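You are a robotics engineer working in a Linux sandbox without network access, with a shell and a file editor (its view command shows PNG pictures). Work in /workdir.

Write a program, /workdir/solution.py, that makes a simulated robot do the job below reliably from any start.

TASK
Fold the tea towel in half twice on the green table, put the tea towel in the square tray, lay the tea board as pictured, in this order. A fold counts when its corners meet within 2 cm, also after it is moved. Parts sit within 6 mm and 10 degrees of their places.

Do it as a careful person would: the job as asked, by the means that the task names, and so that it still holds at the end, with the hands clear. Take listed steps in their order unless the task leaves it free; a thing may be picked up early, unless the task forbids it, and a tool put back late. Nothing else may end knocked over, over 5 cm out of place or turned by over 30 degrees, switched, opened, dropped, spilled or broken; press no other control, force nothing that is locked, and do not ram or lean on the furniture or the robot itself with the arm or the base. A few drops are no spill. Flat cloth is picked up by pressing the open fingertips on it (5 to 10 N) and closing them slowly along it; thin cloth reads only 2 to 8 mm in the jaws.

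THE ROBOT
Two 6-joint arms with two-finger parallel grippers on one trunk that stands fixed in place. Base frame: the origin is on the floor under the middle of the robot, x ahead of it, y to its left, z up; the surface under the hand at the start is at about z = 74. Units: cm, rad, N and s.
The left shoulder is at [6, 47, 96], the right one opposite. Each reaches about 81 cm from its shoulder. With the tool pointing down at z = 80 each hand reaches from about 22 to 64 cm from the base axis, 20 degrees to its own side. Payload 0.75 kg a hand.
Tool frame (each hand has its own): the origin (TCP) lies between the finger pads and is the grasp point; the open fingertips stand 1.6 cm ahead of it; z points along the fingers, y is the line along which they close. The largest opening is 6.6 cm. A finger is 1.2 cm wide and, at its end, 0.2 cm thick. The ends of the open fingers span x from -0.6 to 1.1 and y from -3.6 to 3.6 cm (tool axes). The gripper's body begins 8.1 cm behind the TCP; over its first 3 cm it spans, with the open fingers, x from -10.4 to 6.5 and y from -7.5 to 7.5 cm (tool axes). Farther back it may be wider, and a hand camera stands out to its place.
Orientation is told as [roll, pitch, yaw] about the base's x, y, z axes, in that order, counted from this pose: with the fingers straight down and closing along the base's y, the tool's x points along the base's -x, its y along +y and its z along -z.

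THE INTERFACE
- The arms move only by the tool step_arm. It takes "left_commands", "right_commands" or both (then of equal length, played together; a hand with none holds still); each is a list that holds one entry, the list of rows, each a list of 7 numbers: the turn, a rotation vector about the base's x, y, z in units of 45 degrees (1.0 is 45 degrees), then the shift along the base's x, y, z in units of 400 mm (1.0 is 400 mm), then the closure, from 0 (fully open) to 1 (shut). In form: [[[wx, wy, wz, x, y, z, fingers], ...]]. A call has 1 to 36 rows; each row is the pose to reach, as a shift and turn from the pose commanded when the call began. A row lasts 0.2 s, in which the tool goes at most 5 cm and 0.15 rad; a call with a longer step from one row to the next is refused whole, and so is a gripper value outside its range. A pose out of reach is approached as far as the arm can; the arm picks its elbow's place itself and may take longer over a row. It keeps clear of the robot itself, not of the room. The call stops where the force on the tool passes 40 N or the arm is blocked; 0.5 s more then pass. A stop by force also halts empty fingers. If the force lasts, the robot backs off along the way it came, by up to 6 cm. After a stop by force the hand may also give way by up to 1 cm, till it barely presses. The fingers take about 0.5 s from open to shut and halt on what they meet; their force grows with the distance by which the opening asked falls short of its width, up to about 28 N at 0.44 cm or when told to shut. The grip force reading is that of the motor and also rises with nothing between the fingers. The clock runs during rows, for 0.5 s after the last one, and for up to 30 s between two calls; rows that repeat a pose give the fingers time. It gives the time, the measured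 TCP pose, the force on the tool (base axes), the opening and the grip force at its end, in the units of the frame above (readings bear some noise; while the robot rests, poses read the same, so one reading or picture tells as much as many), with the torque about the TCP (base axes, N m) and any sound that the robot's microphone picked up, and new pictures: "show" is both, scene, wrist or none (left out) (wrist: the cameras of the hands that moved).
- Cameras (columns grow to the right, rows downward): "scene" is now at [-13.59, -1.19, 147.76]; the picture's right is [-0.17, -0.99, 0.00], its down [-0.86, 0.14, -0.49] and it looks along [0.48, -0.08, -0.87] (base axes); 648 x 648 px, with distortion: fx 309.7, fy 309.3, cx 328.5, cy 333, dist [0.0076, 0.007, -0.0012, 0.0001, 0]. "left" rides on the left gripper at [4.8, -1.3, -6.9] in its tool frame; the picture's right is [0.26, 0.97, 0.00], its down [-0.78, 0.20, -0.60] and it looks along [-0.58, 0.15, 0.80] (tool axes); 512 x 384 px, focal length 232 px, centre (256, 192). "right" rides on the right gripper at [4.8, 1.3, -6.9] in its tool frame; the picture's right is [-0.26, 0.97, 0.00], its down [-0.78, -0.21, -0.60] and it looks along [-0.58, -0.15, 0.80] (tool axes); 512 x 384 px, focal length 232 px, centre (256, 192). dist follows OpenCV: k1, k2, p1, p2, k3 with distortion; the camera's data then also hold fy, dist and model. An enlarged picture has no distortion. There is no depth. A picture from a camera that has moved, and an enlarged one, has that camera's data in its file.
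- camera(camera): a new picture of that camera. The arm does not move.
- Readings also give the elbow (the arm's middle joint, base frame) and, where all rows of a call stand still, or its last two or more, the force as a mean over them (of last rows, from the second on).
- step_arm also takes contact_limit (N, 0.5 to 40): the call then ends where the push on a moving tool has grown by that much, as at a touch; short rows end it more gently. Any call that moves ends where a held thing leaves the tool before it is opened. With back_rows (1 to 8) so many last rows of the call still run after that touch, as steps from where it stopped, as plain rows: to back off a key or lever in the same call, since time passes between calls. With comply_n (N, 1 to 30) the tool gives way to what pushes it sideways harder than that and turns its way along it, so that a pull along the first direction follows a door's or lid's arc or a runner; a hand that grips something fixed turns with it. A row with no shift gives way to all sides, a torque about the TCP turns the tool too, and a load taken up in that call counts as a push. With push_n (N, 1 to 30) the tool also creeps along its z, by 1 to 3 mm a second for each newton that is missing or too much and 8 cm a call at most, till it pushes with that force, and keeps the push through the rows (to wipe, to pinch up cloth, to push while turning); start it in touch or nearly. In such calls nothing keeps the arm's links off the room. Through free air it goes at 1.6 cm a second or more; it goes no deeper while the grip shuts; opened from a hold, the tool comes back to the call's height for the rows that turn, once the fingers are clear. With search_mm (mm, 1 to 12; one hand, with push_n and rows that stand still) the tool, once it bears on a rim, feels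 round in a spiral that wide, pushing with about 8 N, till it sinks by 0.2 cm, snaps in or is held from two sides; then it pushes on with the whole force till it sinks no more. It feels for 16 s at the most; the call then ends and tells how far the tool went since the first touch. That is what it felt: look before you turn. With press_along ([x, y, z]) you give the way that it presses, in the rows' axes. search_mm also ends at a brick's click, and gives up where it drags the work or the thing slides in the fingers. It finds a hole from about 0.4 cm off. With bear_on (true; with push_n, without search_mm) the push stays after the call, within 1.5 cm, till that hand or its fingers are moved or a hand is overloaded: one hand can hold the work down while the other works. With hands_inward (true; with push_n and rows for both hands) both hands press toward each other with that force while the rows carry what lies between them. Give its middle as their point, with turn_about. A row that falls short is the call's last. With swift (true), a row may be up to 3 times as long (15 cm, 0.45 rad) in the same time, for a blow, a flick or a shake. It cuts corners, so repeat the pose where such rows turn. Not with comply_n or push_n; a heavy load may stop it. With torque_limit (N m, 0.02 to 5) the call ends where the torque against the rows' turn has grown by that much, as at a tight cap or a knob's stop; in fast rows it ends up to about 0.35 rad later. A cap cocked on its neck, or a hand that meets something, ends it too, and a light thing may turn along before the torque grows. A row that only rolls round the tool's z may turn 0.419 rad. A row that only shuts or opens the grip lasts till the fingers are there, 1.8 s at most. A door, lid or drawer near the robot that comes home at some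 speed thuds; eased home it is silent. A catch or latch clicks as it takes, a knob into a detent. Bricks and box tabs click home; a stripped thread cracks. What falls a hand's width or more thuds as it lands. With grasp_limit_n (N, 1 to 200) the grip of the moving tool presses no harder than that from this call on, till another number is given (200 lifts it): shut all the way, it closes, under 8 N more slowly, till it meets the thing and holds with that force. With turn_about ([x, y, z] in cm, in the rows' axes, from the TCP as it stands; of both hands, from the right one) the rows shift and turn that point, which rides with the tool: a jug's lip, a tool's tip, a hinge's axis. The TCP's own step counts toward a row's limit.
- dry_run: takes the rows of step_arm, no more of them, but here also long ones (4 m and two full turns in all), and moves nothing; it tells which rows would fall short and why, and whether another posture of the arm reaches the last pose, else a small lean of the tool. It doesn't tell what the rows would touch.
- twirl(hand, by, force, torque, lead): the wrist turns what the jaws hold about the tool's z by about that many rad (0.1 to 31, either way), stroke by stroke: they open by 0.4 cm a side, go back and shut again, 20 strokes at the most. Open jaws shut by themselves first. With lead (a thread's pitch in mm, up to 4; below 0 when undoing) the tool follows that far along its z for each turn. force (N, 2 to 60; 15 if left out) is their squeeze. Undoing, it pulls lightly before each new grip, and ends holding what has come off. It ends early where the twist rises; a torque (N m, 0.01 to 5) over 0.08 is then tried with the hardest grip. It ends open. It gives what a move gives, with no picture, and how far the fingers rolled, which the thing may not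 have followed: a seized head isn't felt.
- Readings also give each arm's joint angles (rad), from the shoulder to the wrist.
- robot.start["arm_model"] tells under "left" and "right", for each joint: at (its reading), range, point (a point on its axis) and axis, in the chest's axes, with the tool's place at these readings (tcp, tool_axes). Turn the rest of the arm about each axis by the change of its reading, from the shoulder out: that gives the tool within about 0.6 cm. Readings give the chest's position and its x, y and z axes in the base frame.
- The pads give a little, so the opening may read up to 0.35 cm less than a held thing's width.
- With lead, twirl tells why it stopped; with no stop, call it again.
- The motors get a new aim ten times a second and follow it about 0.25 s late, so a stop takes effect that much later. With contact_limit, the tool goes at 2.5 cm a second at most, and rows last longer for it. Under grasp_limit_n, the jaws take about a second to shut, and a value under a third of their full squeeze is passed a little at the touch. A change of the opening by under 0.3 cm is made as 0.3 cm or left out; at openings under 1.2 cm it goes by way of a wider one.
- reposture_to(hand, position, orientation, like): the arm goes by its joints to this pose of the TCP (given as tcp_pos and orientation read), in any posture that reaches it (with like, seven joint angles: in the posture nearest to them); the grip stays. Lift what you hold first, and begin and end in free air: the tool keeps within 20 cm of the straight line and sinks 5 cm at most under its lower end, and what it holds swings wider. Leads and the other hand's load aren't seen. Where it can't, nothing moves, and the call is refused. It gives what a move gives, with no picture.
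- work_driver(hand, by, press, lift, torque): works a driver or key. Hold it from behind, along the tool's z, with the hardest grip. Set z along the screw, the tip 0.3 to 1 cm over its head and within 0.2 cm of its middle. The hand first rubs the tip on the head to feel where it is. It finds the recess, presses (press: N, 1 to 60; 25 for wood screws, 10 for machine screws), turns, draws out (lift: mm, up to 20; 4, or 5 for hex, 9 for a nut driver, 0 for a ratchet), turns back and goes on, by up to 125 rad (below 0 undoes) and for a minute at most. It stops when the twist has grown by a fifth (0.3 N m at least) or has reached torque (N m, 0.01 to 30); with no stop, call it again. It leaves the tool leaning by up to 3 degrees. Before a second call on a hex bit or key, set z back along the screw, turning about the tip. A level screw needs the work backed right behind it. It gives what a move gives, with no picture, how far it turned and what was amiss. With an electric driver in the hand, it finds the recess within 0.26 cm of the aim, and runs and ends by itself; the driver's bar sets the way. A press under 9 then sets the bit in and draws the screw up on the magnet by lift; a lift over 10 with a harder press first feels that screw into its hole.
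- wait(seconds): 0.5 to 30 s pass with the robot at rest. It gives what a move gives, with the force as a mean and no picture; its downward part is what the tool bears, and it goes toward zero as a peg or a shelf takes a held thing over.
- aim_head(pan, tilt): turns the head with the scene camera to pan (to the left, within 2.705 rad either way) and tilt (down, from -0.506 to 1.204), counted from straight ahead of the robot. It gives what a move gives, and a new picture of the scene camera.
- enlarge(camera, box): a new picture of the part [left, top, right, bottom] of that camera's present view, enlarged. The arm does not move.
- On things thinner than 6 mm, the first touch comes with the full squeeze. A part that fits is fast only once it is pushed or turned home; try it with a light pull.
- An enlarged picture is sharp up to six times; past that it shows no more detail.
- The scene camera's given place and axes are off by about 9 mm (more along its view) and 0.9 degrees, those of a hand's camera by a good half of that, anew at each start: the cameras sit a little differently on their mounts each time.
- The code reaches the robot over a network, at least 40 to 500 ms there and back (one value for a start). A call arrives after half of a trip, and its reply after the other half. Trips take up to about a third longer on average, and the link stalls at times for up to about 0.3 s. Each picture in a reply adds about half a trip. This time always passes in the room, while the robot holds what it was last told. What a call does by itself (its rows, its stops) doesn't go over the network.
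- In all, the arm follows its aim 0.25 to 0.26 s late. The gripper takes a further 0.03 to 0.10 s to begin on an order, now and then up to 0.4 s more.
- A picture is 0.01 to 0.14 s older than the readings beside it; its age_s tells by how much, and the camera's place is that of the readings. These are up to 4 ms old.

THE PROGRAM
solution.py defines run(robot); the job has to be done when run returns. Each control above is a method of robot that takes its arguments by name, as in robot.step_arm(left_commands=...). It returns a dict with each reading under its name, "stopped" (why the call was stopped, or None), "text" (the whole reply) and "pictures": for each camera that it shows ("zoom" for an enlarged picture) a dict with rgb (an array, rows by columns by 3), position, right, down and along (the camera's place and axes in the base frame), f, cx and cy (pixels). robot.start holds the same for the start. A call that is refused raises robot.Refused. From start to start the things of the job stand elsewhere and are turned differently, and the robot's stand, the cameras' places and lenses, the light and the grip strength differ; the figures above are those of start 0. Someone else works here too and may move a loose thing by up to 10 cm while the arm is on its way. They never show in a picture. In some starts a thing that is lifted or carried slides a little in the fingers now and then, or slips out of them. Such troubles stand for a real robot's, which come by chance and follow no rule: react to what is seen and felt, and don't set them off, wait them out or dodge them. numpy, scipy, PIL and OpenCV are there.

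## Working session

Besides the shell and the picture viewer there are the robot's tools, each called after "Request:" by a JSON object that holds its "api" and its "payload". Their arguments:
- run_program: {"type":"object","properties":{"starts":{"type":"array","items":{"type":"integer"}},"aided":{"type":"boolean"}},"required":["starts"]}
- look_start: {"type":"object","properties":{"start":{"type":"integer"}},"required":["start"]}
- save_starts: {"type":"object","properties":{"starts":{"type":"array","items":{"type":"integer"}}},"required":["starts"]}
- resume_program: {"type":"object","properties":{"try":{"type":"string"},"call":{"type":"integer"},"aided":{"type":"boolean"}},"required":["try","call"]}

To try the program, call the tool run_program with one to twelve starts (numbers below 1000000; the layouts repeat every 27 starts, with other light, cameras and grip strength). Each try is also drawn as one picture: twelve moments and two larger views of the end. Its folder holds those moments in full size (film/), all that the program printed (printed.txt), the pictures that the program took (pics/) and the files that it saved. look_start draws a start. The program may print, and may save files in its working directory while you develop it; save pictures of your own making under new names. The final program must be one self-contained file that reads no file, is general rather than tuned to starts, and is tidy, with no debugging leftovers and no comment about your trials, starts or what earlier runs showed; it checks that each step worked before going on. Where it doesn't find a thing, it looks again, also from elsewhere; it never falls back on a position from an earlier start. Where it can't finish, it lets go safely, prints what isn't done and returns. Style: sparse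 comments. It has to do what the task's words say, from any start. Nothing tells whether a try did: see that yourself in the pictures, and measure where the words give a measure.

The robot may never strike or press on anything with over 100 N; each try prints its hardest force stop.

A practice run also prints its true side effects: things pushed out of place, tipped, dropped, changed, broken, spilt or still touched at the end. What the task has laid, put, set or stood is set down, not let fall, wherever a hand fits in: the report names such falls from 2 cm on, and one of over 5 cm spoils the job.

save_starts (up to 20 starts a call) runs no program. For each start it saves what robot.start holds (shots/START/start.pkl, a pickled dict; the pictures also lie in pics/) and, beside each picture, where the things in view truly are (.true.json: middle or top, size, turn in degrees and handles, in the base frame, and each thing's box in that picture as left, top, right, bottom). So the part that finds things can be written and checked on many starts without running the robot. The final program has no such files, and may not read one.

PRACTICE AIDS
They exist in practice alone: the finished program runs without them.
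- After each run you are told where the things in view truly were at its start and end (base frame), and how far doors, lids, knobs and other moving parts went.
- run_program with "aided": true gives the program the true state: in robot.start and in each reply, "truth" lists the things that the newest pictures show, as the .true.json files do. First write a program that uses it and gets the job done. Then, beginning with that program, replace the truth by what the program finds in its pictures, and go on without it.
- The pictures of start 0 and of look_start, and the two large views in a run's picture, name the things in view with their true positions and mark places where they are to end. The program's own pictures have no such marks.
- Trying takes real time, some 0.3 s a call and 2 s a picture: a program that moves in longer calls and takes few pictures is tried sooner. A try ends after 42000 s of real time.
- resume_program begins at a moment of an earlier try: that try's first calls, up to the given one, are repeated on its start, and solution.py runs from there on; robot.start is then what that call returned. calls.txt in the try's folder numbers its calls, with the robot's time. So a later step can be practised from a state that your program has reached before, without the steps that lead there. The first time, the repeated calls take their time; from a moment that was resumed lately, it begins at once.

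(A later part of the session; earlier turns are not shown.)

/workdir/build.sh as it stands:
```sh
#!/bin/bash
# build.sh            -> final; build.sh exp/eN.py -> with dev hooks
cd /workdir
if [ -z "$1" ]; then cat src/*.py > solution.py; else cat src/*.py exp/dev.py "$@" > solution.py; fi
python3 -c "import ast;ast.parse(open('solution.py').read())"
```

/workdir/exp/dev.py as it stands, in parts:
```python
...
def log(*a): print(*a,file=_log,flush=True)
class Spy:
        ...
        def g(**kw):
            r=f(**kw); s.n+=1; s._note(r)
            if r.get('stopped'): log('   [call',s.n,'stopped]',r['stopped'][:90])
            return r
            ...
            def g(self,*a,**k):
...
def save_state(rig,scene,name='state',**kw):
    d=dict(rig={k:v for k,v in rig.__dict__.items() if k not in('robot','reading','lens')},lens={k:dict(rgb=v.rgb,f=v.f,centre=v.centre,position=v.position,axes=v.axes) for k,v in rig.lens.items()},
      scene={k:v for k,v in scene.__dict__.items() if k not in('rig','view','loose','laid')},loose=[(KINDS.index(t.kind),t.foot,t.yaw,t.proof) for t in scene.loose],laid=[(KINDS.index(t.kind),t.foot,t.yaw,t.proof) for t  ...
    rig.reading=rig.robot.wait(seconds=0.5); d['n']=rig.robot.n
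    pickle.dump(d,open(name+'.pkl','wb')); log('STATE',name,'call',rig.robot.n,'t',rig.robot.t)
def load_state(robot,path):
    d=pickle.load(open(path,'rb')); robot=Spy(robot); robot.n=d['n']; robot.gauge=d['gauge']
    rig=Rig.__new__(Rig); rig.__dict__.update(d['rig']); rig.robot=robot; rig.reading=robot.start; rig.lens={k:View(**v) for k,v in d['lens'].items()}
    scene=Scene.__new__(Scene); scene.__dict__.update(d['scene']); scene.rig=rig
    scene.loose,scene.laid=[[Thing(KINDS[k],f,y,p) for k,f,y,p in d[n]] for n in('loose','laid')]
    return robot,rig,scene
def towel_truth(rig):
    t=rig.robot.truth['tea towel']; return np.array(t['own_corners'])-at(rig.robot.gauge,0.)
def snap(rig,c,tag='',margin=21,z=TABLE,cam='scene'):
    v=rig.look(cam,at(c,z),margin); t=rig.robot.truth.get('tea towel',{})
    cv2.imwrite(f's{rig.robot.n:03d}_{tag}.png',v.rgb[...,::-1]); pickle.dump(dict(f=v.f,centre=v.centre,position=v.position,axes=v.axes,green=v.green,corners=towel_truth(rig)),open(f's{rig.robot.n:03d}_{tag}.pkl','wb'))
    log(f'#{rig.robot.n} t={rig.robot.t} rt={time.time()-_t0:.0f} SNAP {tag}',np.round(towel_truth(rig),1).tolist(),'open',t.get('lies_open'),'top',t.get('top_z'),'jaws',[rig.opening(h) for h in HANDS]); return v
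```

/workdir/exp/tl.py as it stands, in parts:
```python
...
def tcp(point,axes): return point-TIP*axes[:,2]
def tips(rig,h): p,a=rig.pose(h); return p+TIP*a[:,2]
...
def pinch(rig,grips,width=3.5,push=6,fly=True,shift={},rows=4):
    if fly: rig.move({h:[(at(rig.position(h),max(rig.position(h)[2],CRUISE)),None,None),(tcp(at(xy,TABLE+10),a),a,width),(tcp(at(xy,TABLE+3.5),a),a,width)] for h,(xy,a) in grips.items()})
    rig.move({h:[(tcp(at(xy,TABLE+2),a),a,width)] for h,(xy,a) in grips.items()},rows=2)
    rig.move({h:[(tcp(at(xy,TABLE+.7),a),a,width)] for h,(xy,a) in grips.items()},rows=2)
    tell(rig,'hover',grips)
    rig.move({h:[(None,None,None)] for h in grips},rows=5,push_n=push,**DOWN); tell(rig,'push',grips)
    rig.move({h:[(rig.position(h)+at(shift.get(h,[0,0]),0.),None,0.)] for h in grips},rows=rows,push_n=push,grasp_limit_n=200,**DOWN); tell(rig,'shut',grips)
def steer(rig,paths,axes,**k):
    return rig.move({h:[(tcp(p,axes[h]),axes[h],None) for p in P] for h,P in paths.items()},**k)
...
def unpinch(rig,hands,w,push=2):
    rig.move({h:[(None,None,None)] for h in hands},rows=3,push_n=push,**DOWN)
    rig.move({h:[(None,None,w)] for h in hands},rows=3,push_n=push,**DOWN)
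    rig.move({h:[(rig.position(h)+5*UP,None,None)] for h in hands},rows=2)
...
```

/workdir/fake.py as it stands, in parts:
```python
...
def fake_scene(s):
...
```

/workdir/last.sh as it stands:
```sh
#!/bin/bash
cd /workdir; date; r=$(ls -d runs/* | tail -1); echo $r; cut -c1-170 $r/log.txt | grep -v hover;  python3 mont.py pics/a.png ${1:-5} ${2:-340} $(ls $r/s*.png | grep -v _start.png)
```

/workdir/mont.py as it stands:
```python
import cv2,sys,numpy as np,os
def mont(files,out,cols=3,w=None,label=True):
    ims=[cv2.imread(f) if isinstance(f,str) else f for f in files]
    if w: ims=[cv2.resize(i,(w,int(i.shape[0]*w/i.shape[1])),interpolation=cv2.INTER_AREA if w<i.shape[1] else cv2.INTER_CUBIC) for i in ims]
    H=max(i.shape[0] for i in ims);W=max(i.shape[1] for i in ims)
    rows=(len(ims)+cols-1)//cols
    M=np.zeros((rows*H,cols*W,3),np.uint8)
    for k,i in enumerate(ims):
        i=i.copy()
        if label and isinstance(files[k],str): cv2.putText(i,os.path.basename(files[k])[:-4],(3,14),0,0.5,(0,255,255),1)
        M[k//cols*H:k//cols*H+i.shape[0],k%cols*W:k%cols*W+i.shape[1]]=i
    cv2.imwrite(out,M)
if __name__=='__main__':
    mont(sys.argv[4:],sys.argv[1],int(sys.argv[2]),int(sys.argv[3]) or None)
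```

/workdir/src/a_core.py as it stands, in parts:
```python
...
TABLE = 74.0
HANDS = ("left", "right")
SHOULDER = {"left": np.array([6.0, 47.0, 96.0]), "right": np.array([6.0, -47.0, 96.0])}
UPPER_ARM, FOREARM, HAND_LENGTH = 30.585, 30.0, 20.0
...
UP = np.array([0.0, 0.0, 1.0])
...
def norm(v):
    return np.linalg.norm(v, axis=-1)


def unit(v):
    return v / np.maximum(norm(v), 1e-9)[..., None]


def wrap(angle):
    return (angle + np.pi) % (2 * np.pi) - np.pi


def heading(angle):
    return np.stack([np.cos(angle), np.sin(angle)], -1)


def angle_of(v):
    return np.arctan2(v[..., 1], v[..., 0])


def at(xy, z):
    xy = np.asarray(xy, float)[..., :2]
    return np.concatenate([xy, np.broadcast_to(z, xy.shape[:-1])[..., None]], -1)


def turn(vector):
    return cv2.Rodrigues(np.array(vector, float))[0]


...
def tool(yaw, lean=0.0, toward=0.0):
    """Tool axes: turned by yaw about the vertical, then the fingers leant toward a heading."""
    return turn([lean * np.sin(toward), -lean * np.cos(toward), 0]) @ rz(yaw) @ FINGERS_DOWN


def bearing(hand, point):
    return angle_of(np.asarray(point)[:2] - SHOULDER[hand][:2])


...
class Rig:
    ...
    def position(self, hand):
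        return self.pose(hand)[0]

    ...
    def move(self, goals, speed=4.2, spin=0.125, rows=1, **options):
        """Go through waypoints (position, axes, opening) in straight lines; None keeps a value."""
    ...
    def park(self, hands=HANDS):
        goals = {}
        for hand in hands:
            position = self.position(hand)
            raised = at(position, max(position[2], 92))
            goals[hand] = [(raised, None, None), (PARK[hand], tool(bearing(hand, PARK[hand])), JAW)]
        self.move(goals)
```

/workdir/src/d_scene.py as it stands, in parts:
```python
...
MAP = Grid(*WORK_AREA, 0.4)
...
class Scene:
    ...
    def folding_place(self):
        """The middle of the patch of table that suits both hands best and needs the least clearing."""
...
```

View /workdir/start0/pics/000_scene.png

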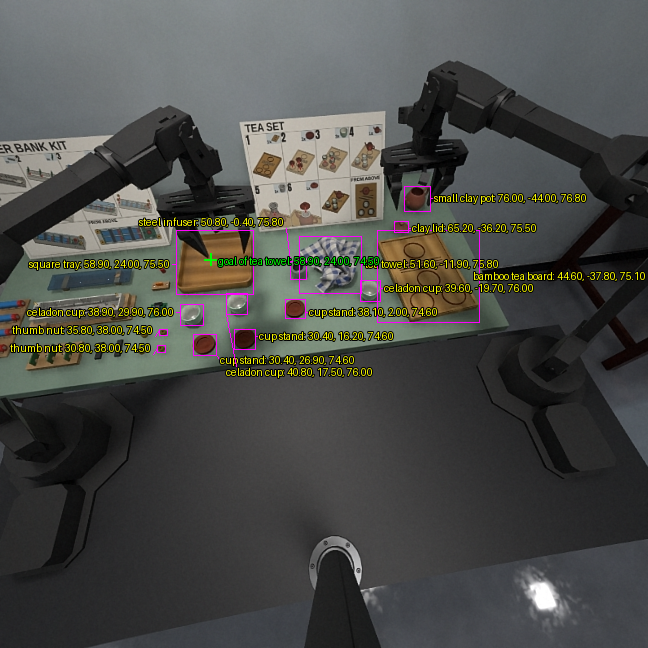

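```bash
cd /workdir; ls runs/018_start12 runs/020_start12 runs/021_start12; cat exp/e9.py exp/e10.py exp/e11.py; ls slots; python3 mont.py pics/a.png 4 400 $(ls runs/018_start12/s*.png | grep -v _start.png); python3 mont.py pics/b.png 4 400 $(ls runs/021_start12/s*.png | grep -v _start.png); python3 mont.py pics/c.png 4 400 $(ls runs/020_start12/s*.png | grep -v _start.png)
```

```text
runs/018_start12:
calls.txt
film
film.png
fold1.pkl
fold2.pkl
log.txt
pics
printed.txt
s082_hang.pkl
s082_hang.png
s084_half.pkl
s084_half.png
s086_over.pkl
s086_over.png
s091_fold1.pkl
s091_fold1.png
s098_grip2.pkl
s098_grip2.png
s100_hang2.pkl
s100_hang2.png
s102_half2.pkl
s102_half2.png
s104_over2.pkl
s104_over2.png
s109_fold2.pkl
s109_fold2.png
solution.py

runs/020_start12:
calls.txt
film
film.png
fold2.pkl
log.txt
pics
printed.txt
s093_start.pkl
s093_start.png
s100_hang2.pkl
s100_hang2.png
s102_half2.pkl
s102_half2.png
s104_over2.pkl
s104_over2.png
s106_open2.pkl
s106_open2.png
s109_fold2.pkl
s109_fold2.png
s116_grip4.pkl
s116_grip4.png
s118_up4.pkl
s118_up4.png
s120_in.pkl
s120_in.png
s124_tray.pkl
s124_tray.png
solution.py

runs/021_start12:
calls.txt
film
film.png
fold2.pkl
log.txt
pics
printed.txt
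s093_start.pkl
s093_start.png
s100_half2.pkl
s100_half2.png
s102_over2.pkl
s102_over2.png
s104_open2.pkl
s104_open2.png
s107_fold2.pkl
s107_fold2.png
s114_grip4.pkl
s114_grip4.png
s116_up4.pkl
s116_up4.png
s118_in.pkl
s118_in.png
s122_tray.pkl
s122_tray.png
solution.py
def run(robot):
    robot,rig,scene=load_state(robot,'/workdir/runs/014_start12/flat.pkl'); c=np.array([44,-1.])
    snap(rig,c,'start')
    # name, inset x, inset y, closing direction for the left corner (deg from x), width
    for name,ix,iy,ang,w in (('A',2.1,2.1,45,3.5),('B',2.2,2.2,-45,3.5),('C',2.4,1.2,0,3.5),('E',0.9,1.5,0,3.5),('F',1.8,1.2,0,2.4)):
        C=towel_truth(rig); G={}
        for h,k,s in (('left',0,1),('right',1,-1)):
            xy=C[k,:2]+[ix,-s*iy]; yaw=s*np.radians(ang)-np.pi/2; yaw=bearing(h,xy)+wrap(2*(yaw-bearing(h,xy)))/2
            G[h]=(xy,tool(yaw))
        log('VARIANT',name); pinch(rig,G,w,fly=name=='A')
        T={h:tips(rig,h) for h in HANDS}
        for h in HANDS: snap(rig,T[h],name+'grip'+h[0],4,cam=h)
        rig.move({h:[(tcp(T[h]+[1,0,4],G[h][1]),None,None),(tcp(T[h]+[4,0,11],G[h][1]),None,None)] for h in HANDS},speed=2)
        snap(rig,[32,-1],name+'up',17,TABLE+7)
        rig.move({h:[(tcp(T[h]+[1,0,4],G[h][1]),None,None),(tcp(T[h]+[0,0,.4],G[h][1]),None,None)] for h in HANDS},speed=2)
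        rig.move({h:[(None,None,w),(None,None,w),(rig.position(h)+4*UP,None,None)] for h in HANDS},rows=2)
        snap(rig,[32,-1],name+'down',17)
def run(robot):
    robot,rig,scene=load_state(robot,'/workdir/runs/014_start12/flat.pkl')
    fold1(rig,scene); save_state(rig,scene,'fold1')
    fold2(rig,scene); save_state(rig,scene,'fold2')
def run(robot):
    robot,rig,scene=load_state(robot,'/workdir/runs/018_start12/fold1.pkl'); snap(rig,[38,-1],'start'); k=slot()
    v,u=fold2(rig,scene,direct=k==1); save_state(rig,scene,'fold2')
    C=towel_truth(rig).mean(0)[:2]
    if k==0: to_tray(rig,scene,C+6.8*u+14.0*v,-v)
    else: to_tray(rig,scene,C+6.8*u+.5*v,-v)
0
1
```

View /workdir/pics/a.png

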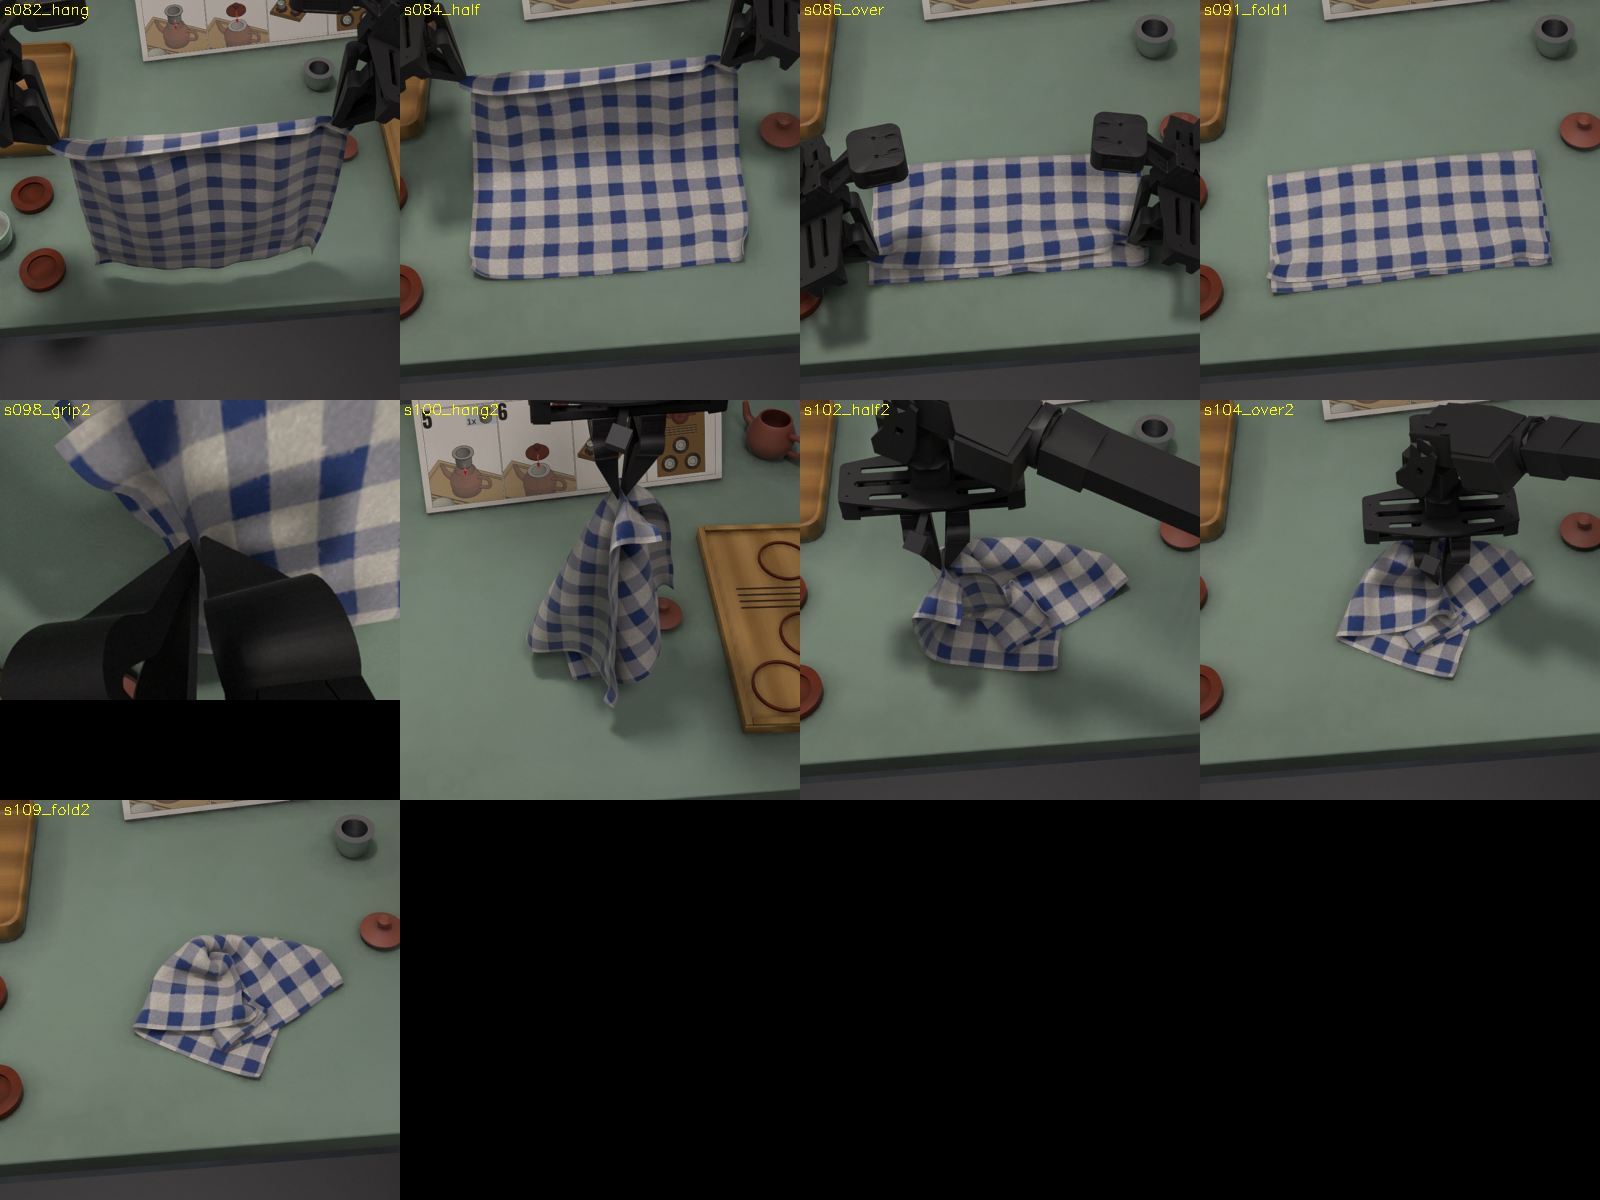

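View /workdir/pics/b.png

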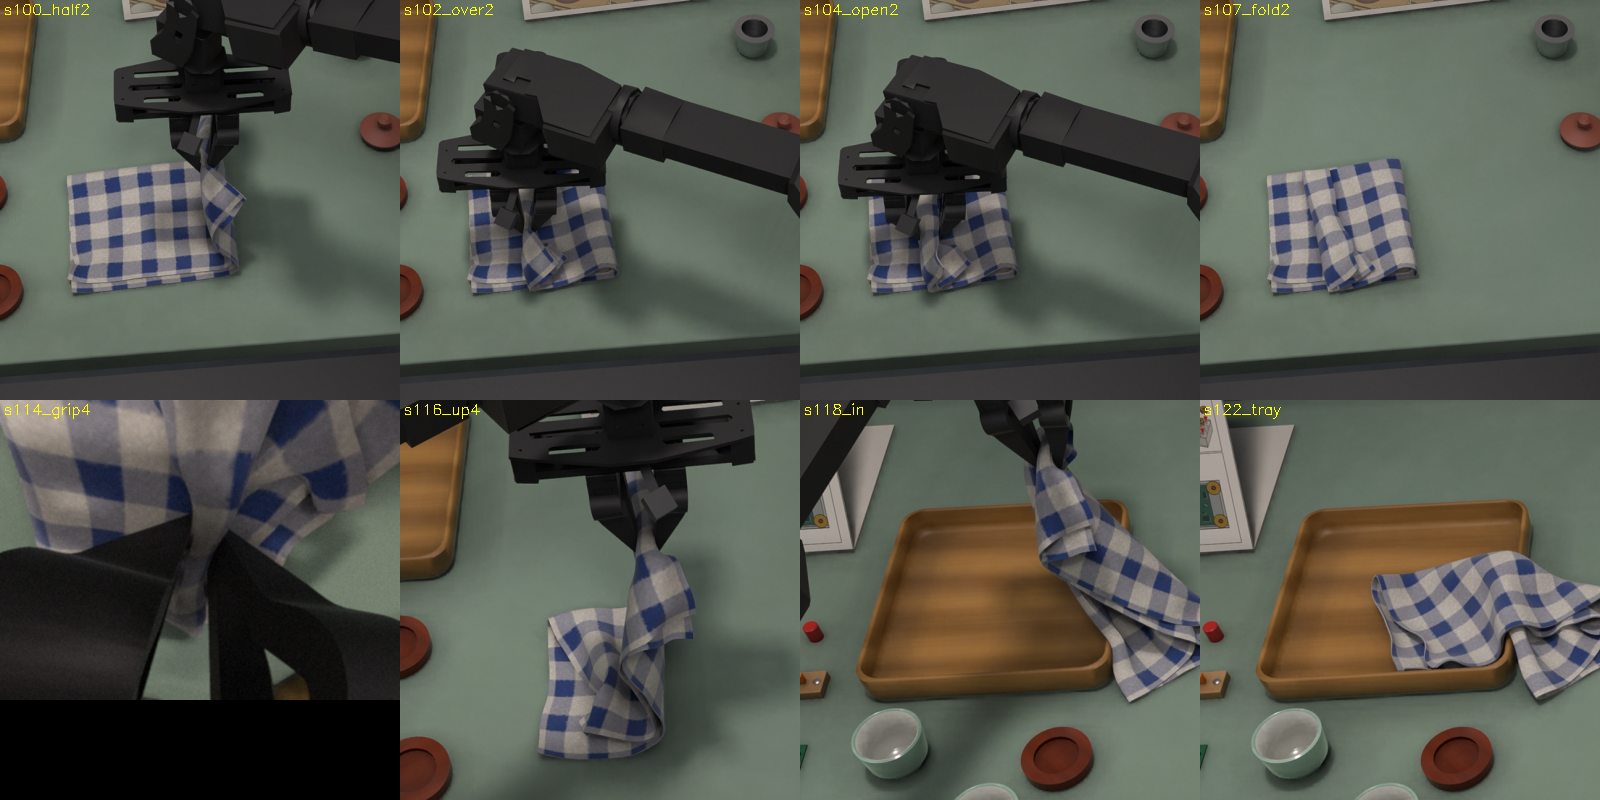

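View /workdir/pics/c.png

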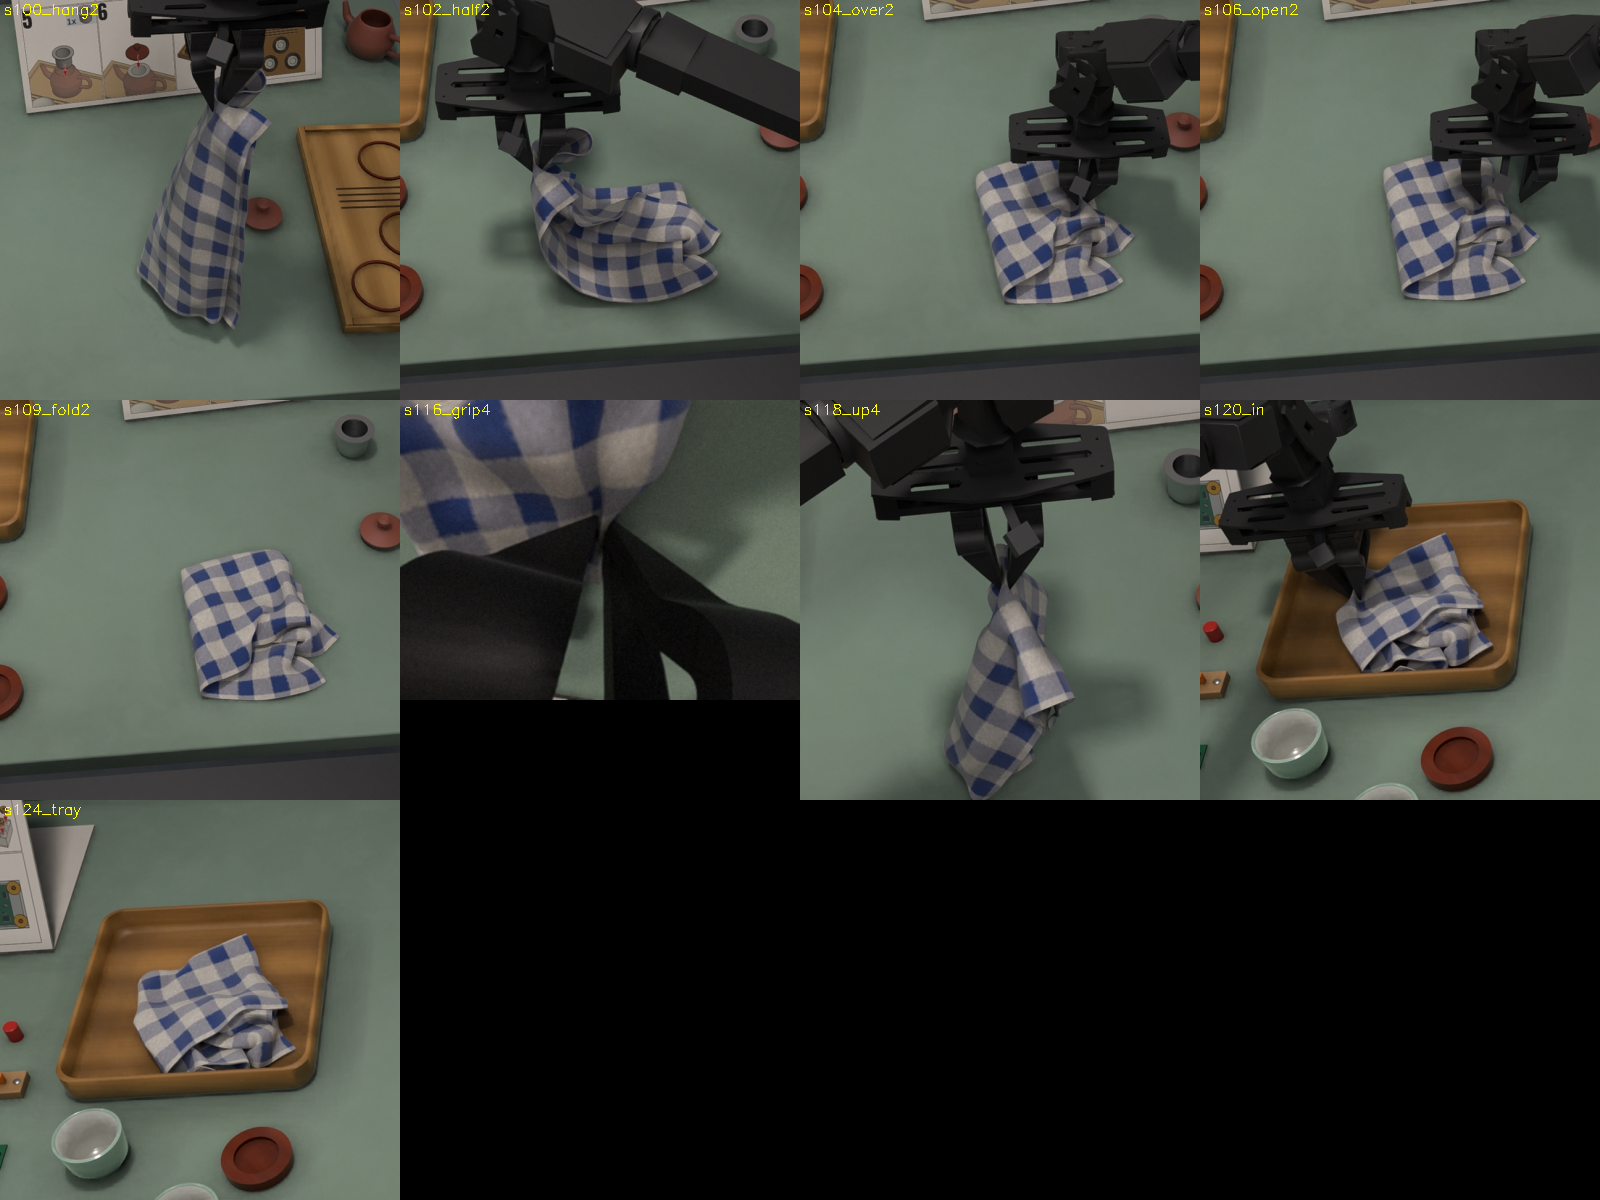

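```bash
cd /workdir; cat fake.py fz.py L.py; cat > zz.py <<'E'
from fake import *
for s in range(27):
    sc=fake_scene(s); sc=sc[0] if isinstance(sc,tuple) else sc
    c=sc.folding_place(); g=MAP.xy[sc.ground&(np.abs(MAP.xy[...,1]-c[1])<15)]
    tw=MAP.xy[sc.towel].mean(0)
    print(s,'zone',c.round(1),'tray',sc.tray[:2].round(1),round(np.degrees(wrap(4*sc.tray[2])/4)),'dL %.0f dR %.0f'%tuple(norm(sc.tray[:2]-SHOULDER[h][:2]) for h in HANDS),'board',sc.board[:2].round(1),'towel',tw.round(0),'front',g[:,0].min().round(1))
E
python3 zz.py 2>&1 | tail -30
```

```text
from L import *
from plans import things
import time
KN={'cup stand':STAND,'celadon cup':CUP,'small clay pot':POT,'steel infuser':INFUSER,'clay lid':LID}
def fake_scene(s):
    T=things(s); S=Scene.__new__(Scene); S.loose=[]; S.laid=[]; S.clutter=np.full(MAP.shape,TABLE)
    for t in T:
        n=t['name']; c=t.get('centre',t.get('top')); pl=np.array([c[0],c[1],np.radians(t.get('yaw',0))])
        if n in KN: S.loose.append(Thing(KN[n],at(c,TABLE),pl[2] if 'pot' in n else 0.))
        elif n=='basket': S.tray=pl
        elif 'tea board' in n: S.board=pl
        elif n=='green table': S.ground=within(pl,np.array(t['size'])+[0,2.5],MAP.xy); tab=c
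        elif 'towel' in n:
            S.towel=fill_hull(np.zeros(MAP.shape,np.uint8),np.stack(MAP.index(np.array(t['corners']+t['own_corners'])),-1)[:,::-1])>0
    S.clutter[(MAP.xy[...,0]>tab[0]+14)&(MAP.xy[...,1]>tab[1]-44)&(MAP.xy[...,1]<tab[1]-2)]=TABLE+30
    S.clutter[(MAP.xy[...,1]>tab[1]+23)]=TABLE+2
    return S
def goals(b):
    G=[Thing(STAND,at(on_board(b,r),DECK)) for r in STAND_RINGS]; G.sort(key=lambda g:g.foot[1])
    G+=[Thing(CUP,g.foot+.8*UP) for g in G]; p=at(on_board(b,POT_RING),DECK)
    return G+[Thing(POT,p,b[2]),Thing(INFUSER,p+2.25*UP),Thing(LID,p+5.3*UP)]
if __name__=='__main__':
  for s in range(27):
    t0=time.time(); S=fake_scene(s); S.towel[:]=False; P=Porter(None,S); out=[]
    for g in goals(S.board):
        c=[t for t in S.loose if t.kind is g.kind]
        if not c: out.append('MISSING'); continue
        t=min(c,key=lambda t:norm(t.foot-g.foot)); o=''
        for k in range(4):
            stop,pl=P.next_leg(t,g) or (None,None)
            if stop is None: o+='FAIL'; break
            r=carry_route(S,t,stop,pl); o+=f'{pl.hand[0]}{np.degrees(pl.lean):.0f}({pl.cost:.1f},h{max(x[0][2] for x in r)-grasp_pose(Thing(t.kind,at([0,0],TABLE)),pl.lean,0)[0][2]:.0f},s{max(strain(pl.hand,*x[:2]) for x in r):.1f})'; t.foot,t.yaw=stop.foot,stop.yaw
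            if stop is g: break
        S.loose.remove(t); S.laid.append(t); out.append(g.kind.name[-3:]+':'+o)
    print(s,' '.join(out),round(time.time()-t0),flush=True)
from fake import *
import sys
ims=[]
def vis(S,area,tag,old):
    h=S.heights(); im=np.zeros(MAP.shape+(3,),np.uint8); im[S.ground]=(170,210,170); im[area]=(230,240,200); im[h>TABLE]=np.stack([np.clip(160-(h-TABLE)*25,0,255)]*3,-1)[h>TABLE]
    im=np.ascontiguousarray(im[::-1,::-1]); px=lambda p:(MAP.shape[1]-1-int(MAP.index(p)[1]),MAP.shape[0]-1-int(MAP.index(p)[0]))
    for t,o in old:
        if norm(t.foot-o)>1: cv2.line(im,px(o),px(t.foot),(255,0,0),1)
    cv2.putText(im,tag,(4,16),0,.5,(255,255,255),1); return im
for s in range(27):
    t0=time.time(); S=fake_scene(s); P=Porter(None,S); S.survey=lambda:None; out=[]
    def carry(t,p,pl): out.append(f'{t.kind.name[-3:]}:{pl.hand[0]}{np.degrees(pl.lean):.0f}({pl.cost:.1f})'); t.foot=p.foot; return True
    P.carry=carry; old=[(t,t.foot.copy()) for t in S.loose]
    c=S.folding_place(); area=within(at(c,0.),FOLDING_SIZE,MAP.xy); P.clear(area)
    left=[t.kind.name for t in S.loose if MAP.distance_to(area)[MAP.index(t.foot)]<t.kind.span-.3]
    print(s,c,out,'LEFT' if left else '',left,round(time.time()-t0),flush=True); ims.append(vis(S,area,str(s),old))
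ims.append(0*ims[0]); save('pics/a.png',np.vstack([np.hstack(ims[i:i+4]) for i in range(0,28,4)]))
import glob,json,pickle,os
exec(''.join(open(f).read() for f in sorted(glob.glob('/workdir/src/*.py'))))
np.set_printoptions(linewidth=200,suppress=True,precision=2)
def load(f):
    p=json.load(open(f[:-4]+'.json')); p['rgb']=cv2.imread(f)[...,::-1].copy(); return View.of(p)
def save(f,rgb): cv2.imwrite(f,np.ascontiguousarray(rgb[...,::-1]))
def asview(d): return View(d['rgb'],d['f'],d['centre'],d['position'],d['axes'])
def rig_of(d):
    c=pickle.load(open(d+'/calib.pkl','rb')); r=Rig.__new__(Rig); r.errors=c['errors']; r.head_errors=c['head']; r.mount=c['mount']; r.green={k:load(d+f'/pics/000_{k}.png').table_colour() for k in ('scene','left','right')}; return r,c
def snapview(f):
    d=pickle.load(open(f[:-4]+'.pkl','rb')); v=View(cv2.imread(f)[...,::-1].copy(),d['f'],d['centre'],d['position'],d['axes'],d['green']); v.corners=d['corners']; return v
def top(v,c,half=19,step=.04,z=TABLE+.1,marks=()):
    g=Grid(np.array(c[:2])-half,np.array(c[:2])+half-step/2,step); im=np.ascontiguousarray(g.rectify(v,v.rgb,z))
    for k,p in enumerate(marks):
        i,j=g.index(p); cv2.circle(im,(int(j),int(i)),4,(255,0,0),1)
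    return np.ascontiguousarray(im[::-1,::-1])
0 zone [44.  -4.4] tray [58.9 24. ] -1 dL 58 dR 89 board [ 44.6 -37.8] towel [ 53. -11.] front 24.4
1 zone [ 44.  -12.8] tray [55.4 16. ] 1 dL 58 dR 80 board [ 43.8 -43.5] towel [ 53. -11.] front 24.4
2 zone [43.6  0. ] tray [55.7 33. ] 9 dL 52 dR 94 board [ 45.1 -33.5] towel [54. -2.] front 24.4
3 zone [44.  0.] tray [67.7 32.2] 18 dL 63 dR 100 board [ 43.8 -33.5] towel [51.  2.] front 24.4
4 zone [44.   7.6] tray [41.5 38.1] 5 dL 37 dR 92 board [ 40.7 -20.4] towel [48.  4.] front 19.2
5 zone [ 43.6 -15.6] tray [59.4 11.7] -6 dL 64 dR 79 board [ 42.8 -43.1] towel [ 53. -11.] front 24.4
6 zone [44.  -4.8] tray [56.4 24. ] 8 dL 55 dR 87 board [ 40.  -44.4] towel [ 47. -11.] front 19.2
7 zone [48.4 -0.4] tray [52.6 26.5] 0 dL 51 dR 87 board [ 37.1 -31.2] towel [48. -6.] front 19.2
8 zone [44.  -6.4] tray [58.8 22. ] 3 dL 58 dR 87 board [ 41.2 -34.1] towel [ 53. -11.] front 24.4
9 zone [44. -4.] tray [60.2 25.4] 5 dL 58 dR 90 board [ 41.8 -40. ] towel [ 47. -16.] front 24.4
10 zone [43.6 -4. ] tray [58.6 22.9] -9 dL 58 dR 87 board [ 39.7 -35.9] towel [ 53. -11.] front 24.4
11 zone [44.  -8.4] tray [58.  20.2] -2 dL 58 dR 85 board [ 41.8 -40.8] towel [ 52. -10.] front 24.4
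12 zone [44.  -0.8] tray [60.7 28.7] -1 dL 58 dR 93 board [ 45.1 -38.1] towel [53. -3.] front 24.4
13 zone [43.6 -1.2] tray [61.5 28.4] 12 dL 59 dR 94 board [ 42.7 -31.5] towel [57. -9.] front 24.4
14 zone [43.6  0. ] tray [56.6 32.5] 2 dL 53 dR 94 board [ 43.8 -33.5] towel [51. -3.] front 24.4
15 zone [44.  0.] tray [58.  32.9] -8 dL 54 dR 95 board [ 43.8 -33.5] towel [56. -0.] front 24.4
16 zone [44.  -9.6] tray [58.8 18.8] -8 dL 60 dR 84 board [ 43.8 -43.5] towel [58. -5.] front 24.4
17 zone [43.6 -6.4] tray [59.7 20.8] -4 dL 60 dR 86 board [ 43.8 -33.5] towel [54. -3.] front 24.4
18 zone [ 43.6 -14.4] tray [57.6 12.7] -12 dL 62 dR 79 board [ 42.  -42.1] towel [ 53. -11.] front 24.4
19 zone [44.  -7.6] tray [57.2 22.1] -16 dL 57 dR 86 board [ 46.2 -44.4] towel [ 49. -13.] front 24.4
20 zone [48.4 -7.6] tray [63.  20.8] 0 dL 63 dR 89 board [ 48.8 -38.5] towel [59. -7.] front 29.2
21 zone [44.  -3.6] tray [60.7 35.9] -6 dL 56 dR 99 board [ 42.6 -31.4] towel [52. -2.] front 24.4
22 zone [ 44.  -11.2] tray [66.1 16.2] -9 dL 68 dR 87 board [ 43.8 -48.5] towel [ 59. -15.] front 24.4
23 zone [ 43.6 -20.8] tray [58.  5.] 1 dL 67 dR 74 board [ 42.7 -47.6] towel [ 53. -16.] front 24.4
24 zone [ 44.  -15.2] tray [58.  12.2] 2 dL 63 dR 79 board [ 44.6 -42. ] towel [ 53. -21.] front 24.4
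25 zone [44.  -6.4] tray [55.1 22.9] -10 dL 55 dR 85 board [ 43.8 -43.5] towel [ 53. -11.] front 24.4
26 zone [43.6  0. ] tray [61.3 34.8] -2 dL 57 dR 99 board [ 43.8 -33.5] towel [51. -2.] front 24.4
```

```bash
cd /workdir
cat > exp/t2.py <<'E'
S={'left':1,'right':-1}
def lean_for(hand,point,yaw,stretch=57.5):
    for lean in np.arange(0,1.2,0.02):
        a=tool(yaw,lean,bearing(hand,point))
        if norm(tcp(point,a)-HAND_LENGTH*a[:,2]-SHOULDER[hand])<stretch: break
    return a
def fold_h(rig,scene,x0=26.5,yc=-1,w=3.,iy=1.4):
    c=np.array([41,yc]); C=towel_truth(rig)[:,:2]; v=unit(C[0]-C[1]); u=np.array([v[1],-v[0]])
    M={'left':C[0]+14.25*unit(C[3]-C[0])-iy*v,'right':C[1]+14.25*unit(C[2]-C[1])+iy*v}
    y0=angle_of(-v); pinch(rig,{h:(M[h],tool(y0)) for h in S},w)
    m0=(M['left']+M['right'])/2; half=norm(M['left']-M['right'])/2-.15
    def W(h,m,ang,z):
        p=at(m-S[h]*half*heading(ang),TABLE+z); a=lean_for(h,p,ang); return (tcp(p,a),a,None)
    rig.move({h:[W(h,m0,y0,z) for z in (3,10,17,17)] for h in S},speed=2.5); snap(rig,c,'liftH')
    E=lambda s:np.array([x0+14.25,yc+7.1-s])
    rig.move({h:[W(h,m0+(E(-2.5)-m0)*t,y0*(1-t),16) for t in (*np.linspace(0,1,10)[1:],1,1)] for h in S},speed=2.5,spin=.09); snap(rig,c,'turnH')
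    rig.move({h:[W(h,E(s),0,z) for s,z in ((-1,13),(5,8.5),(10,4),(13.5,.8))] for h in S},speed=1.5); snap(rig,c,'laidH')
    unpinch(rig,S,w); rig.park(); snap(rig,c,'foldH')
def fold_z2(rig,scene,near,lean=0.68,w=4.,inside=3.,iy=1.5,x0=27.):
    """near: left and right ends of the near short edge"""
    v=unit(near[0]-near[1]); u=np.array([v[1],-v[0]]); mid=(near[0]+near[1])/2; half=norm(near[0]-near[1])/2-iy; c=mid+12*u
    A={h:turn(np.radians(2)*np.cross(at(u,0.),UP))@tool(angle_of(-s*v),lean,angle_of(-s*v)) for h,s in S.items()}
    G={h:(mid+s*half*v+(inside-w/2)*u,A[h]) for h,s in S.items()}
    pinch(rig,G,w,8,shift={h:w/2*u for h in S},rows=6); snap(rig,mid,'grip2',12)
    T={h:tips(rig,h) for h in S}; half=norm((T['left']-T['right'])[:2])/2-.1; L=25.5; log('half',half)
    P=lambda h,x,z:at(mid+x*u+S[h]*half*v,TABLE+z)
    steer(rig,{h:[P(h,4,4),P(h,13,20),P(h,13,L+5),P(h,-1,L+5),P(h,-1,L+5),P(h,-1,L+5)] for h in S},A,speed=2.5); snap(rig,mid,'hang2',20,TABLE+15)
    steer(rig,{h:[P(h,1+x,z) for x,z in((-2,L+1.5),(2,L-1.5),(9,L-6),(17,L-13))] for h in S},A,speed=2); snap(rig,c,'half2')
    C=towel_truth(rig); B=C[np.argsort(C[:,2])[:2],:2].mean(0); side=np.sign((B-mid)@v); log('bottom',B,side)
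    b=B-side*(half+iy)*v
    Q=lambda h,x,z:at(b+x*u+S[h]*half*v,TABLE+z)
    steer(rig,{h:[Q(h,x,z) for x,z in((13,8),(8,4),(inside+1,2),(inside,.9))] for h in S},A,speed=1.5); snap(rig,c,'over2')
    rig.move({h:[(rig.position(h)-at(u*w/2,0.),None,w)] for h in S},rows=4); snap(rig,c,'open2')
    rig.move({h:[(rig.position(h)+5*UP+at(S[h]*v*2,0.),None,None)] for h in S},rows=2); rig.park(); snap(rig,c,'fold2',15); return u,v
E
cat > exp/e12.py <<'E'
def run(robot):
    robot,rig,scene=load_state(robot,'/workdir/runs/014_start12/flat.pkl'); snap(rig,[42,-1],'start')
    fold_h(rig,scene); save_state(rig,scene,'fold1')
    C=towel_truth(rig)[:,:2]; o=np.argsort(C[:,0]); n=C[o[:2]].mean(0); f=C[o[2:]].mean(0); u=unit(f-n); v=np.array([-u[1],u[0]])
    fold_z2(rig,scene,[n,n-14.0*v]); save_state(rig,scene,'fold2')
E
./build.sh exp/tl.py exp/t2.py exp/e12.py
```

```text
(no output)
```

Request:
{"api": "resume_program", "payload": {"try": "014_start12", "call": 75, "aided": true}}

```text
start 12: the program ran to its end; ended at 190 s after 36 calls; force stops 0; side effects: none; picture: runs/022_start12/film.png
truly, at the start (base frame, cm): tea towel middle [51.9, -4.1, 75.9], its own corners [[40.7, 2.4, 74.1], [49.9, -7.0, 74.1], [60.7, -13.7, 74.1], [59.0, 7.4, 74.1]], 41% lying open; green table top [58.8, 20.0, 74.0], turned 90.0 degrees; basket top [60.7, 28.7, 74.5], turned -91.0 degrees; bamboo tea board middle [45.1, -38.1, 75.1], turned -93.0 degrees; cup stand middle [30.6, 36.6, 74.6], turned -101.0 degrees; celadon cup middle [43.6, 34.9, 76.0], turned -97.0 degrees; cup stand middle [42.5, 22.1, 74.6], turned 40.0 degrees; celadon cup middle [44.8, 10.2, 76.0], turned -109.0 degrees; cup stand middle [30.8, 19.5, 74.6], turned -65.0 degrees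; celadon cup middle [34.9, 2.5, 76.0], turned -146.0 degrees; small clay pot middle [77.4, -43.5, 76.8], turned -147.0 degrees; steel infuser middle [60.8, -20.6, 75.8], turned 132.0 degrees; clay lid middle [47.4, -21.7, 75.5], turned -87.0 degrees; square tray middle [60.7, 28.7, 75.5], turned -91.0 degrees; thumb nut middle [35.8, 43.0, 74.5], turned -90.0 degrees; thumb nut middle [30.8, 43.0, 74.5], turned -90.0 degrees
truly, at the end (base frame, cm): tea towel middle [33.8, -2.8, 74.6], its own corners [[30.4, 3.9, 74.4], [26.2, 4.2, 74.9], [28.8, 5.3, 75.0], [30.1, 4.3, 75.1]], 28% lying open; green table top [58.8, 20.0, 74.0], turned 90.0 degrees; basket top [60.7, 28.7, 74.5], turned -91.0 degrees; bamboo tea board middle [45.1, -38.1, 75.1], turned -93.0 degrees; cup stand middle [30.6, 36.6, 74.6], turned -101.0 degrees; celadon cup middle [43.6, 34.9, 76.0], turned -97.0 degrees; cup stand middle [42.5, 22.1, 74.6], turned 40.0 degrees; celadon cup middle [29.2, 29.1, 76.0], turned -110.0 degrees; cup stand middle [30.8, 19.5, 74.6], turned -65.0 degrees; celadon cup middle [35.6, 26.2, 76.0], turned -125.0 degrees; small clay pot middle [77.4, -43.5, 76.8], turned -147.0 degrees; steel infuser middle [60.8, -20.6, 75.8], turned 132.0 degrees; clay lid middle [47.4, -21.7, 75.5], turned -87.0 degrees; thumb nut middle [30.8, 43.0, 74.5], turned -90.0 degrees; thumb nut middle [30.8, 48.0, 74.5], turned -90.0 degrees; thumb nut middle [35.8, 43.0, 74.5], turned -90.0 degrees
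```

```bash
cd /workdir; ./last.sh 4 400
```

```text
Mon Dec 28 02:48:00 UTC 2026
runs/022_start12
#76 t=123.8 rt=2 SNAP start [[30.6, 13.0, 74.1], [29.8, -15.5, 74.1], [57.1, -13.4, 74.1], [58.5, 11.6, 74.1]] open 0.96 top 75.5 jaws [6.61, 6.55]
   #80 push left [ 0.01 -0.14  0.05] tilt 0.5 [-1.4, 1.8, 13.6] 3.01 t 131.1 rt 18
   #80 push right [0.3  0.44 0.22] tilt 0.7 [-5.5, -6.1, 10.5] 3.02 t 131.1 rt 18
   #81 shut left [-0.07 -0.21  0.06] tilt 0.5 [1.9, -3.3, 10.4] 0.23 t 137.9 rt 71
   #81 shut right [0.4  0.65 0.23] tilt 0.7 [-5.9, -5.1, 9.8] 0.83 t 137.9 rt 71
#83 t=140.2 rt=88 SNAP liftH [[45.2, 12.8, 77.7], [43.9, -15.8, 77.0], [43.8, -14.2, 77.6], [45.2, 12.3, 78.2]] open 0.1 top 91.9 jaws [0.23, 0.18]
#85 t=146.3 rt=129 SNAP turnH [[27.4, 8.6, 76.9], [55.7, 6.4, 77.2], [55.2, 9.4, 78.9], [28.3, 8.7, 77.3]] open 0.1 top 91.1 jaws [0.22, 0.18]
#87 t=150.5 rt=153 SNAP laidH [[27.3, 4.6, 74.1], [56.2, 4.9, 74.1], [54.7, 4.9, 74.5], [27.8, 5.2, 74.1]] open 0.48 top 77.5 jaws [0.22, 0.18]
#92 t=158.2 rt=184 SNAP foldH [[27.6, 5.1, 74.1], [56.2, 4.9, 74.1], [54.6, 4.9, 74.4], [28.0, 5.5, 74.2]] open 0.5 top 75.7 jaws [6.61, 6.61]
STATE fold1 call 93 t 159.4
   #97 push left [ 0.36 -0.41  0.65] tilt 2.6 [-6.1, 7.8, 12.3] 3.98 t 167.2 rt 210
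   #97 push right [0.19 0.17 0.82] tilt -2.3 [-1.7, -7.3, 11.4] 4.07 t 167.2 rt 210
   #98 shut left [ 2.08 -0.68  0.74] tilt 2.3 [-6.6, 5.2, 11.9] 0.5 t 169.5 rt 229
   #98 shut right [2.01 0.58 0.86] tilt -2.6 [-6.0, -2.9, 12.1] 0.34 t 169.5 rt 229
#99 t=169.5 rt=231 SNAP grip2 [[30.7, 4.2, 74.1], [55.6, 4.4, 74.1], [54.1, 4.4, 74.4], [30.7, 4.6, 74.4]] open 0.45 top 76.4 jaws [0.5, 0.34]
half 4.773391580379422
#101 t=174.8 rt=269 SNAP hang2 [[26.5, 4.8, 102.2], [25.9, 5.2, 76.2], [26.5, 5.9, 78.4], [26.4, 5.0, 102.6]] open 0.07 top 104.0 jaws [0.52, 0.34]
#103 t=178.4 rt=294 SNAP half2 [[45.9, 4.1, 86.5], [27.4, 3.3, 74.9], [30.1, 5.0, 75.2], [45.9, 4.3, 86.9]] open 0.32 top 88.6 jaws [0.5, 0.34]
bottom [28.78  4.14] 1.0
#105 t=181.9 rt=320 SNAP over2 [[31.5, 3.8, 74.6], [26.4, 3.5, 74.9], [28.9, 5.1, 75.1], [31.5, 4.1, 75.0]] open 0.26 top 76.8 jaws [0.52, 0.34]
#107 t=183.3 rt=337 SNAP open2 [[30.2, 4.0, 74.4], [26.0, 4.3, 74.6], [28.5, 5.4, 74.9], [29.8, 4.5, 75.2]] open 0.28 top 76.1 jaws [4.01, 4.0]
#110 t=189.0 rt=355 SNAP fold2 [[30.2, 4.1, 74.4], [26.0, 4.4, 74.9], [28.6, 5.5, 75.0], [29.9, 4.5, 75.1]] open 0.28 top 76.2 jaws [6.48, 6.46]
STATE fold2 call 111 t 190.1
```

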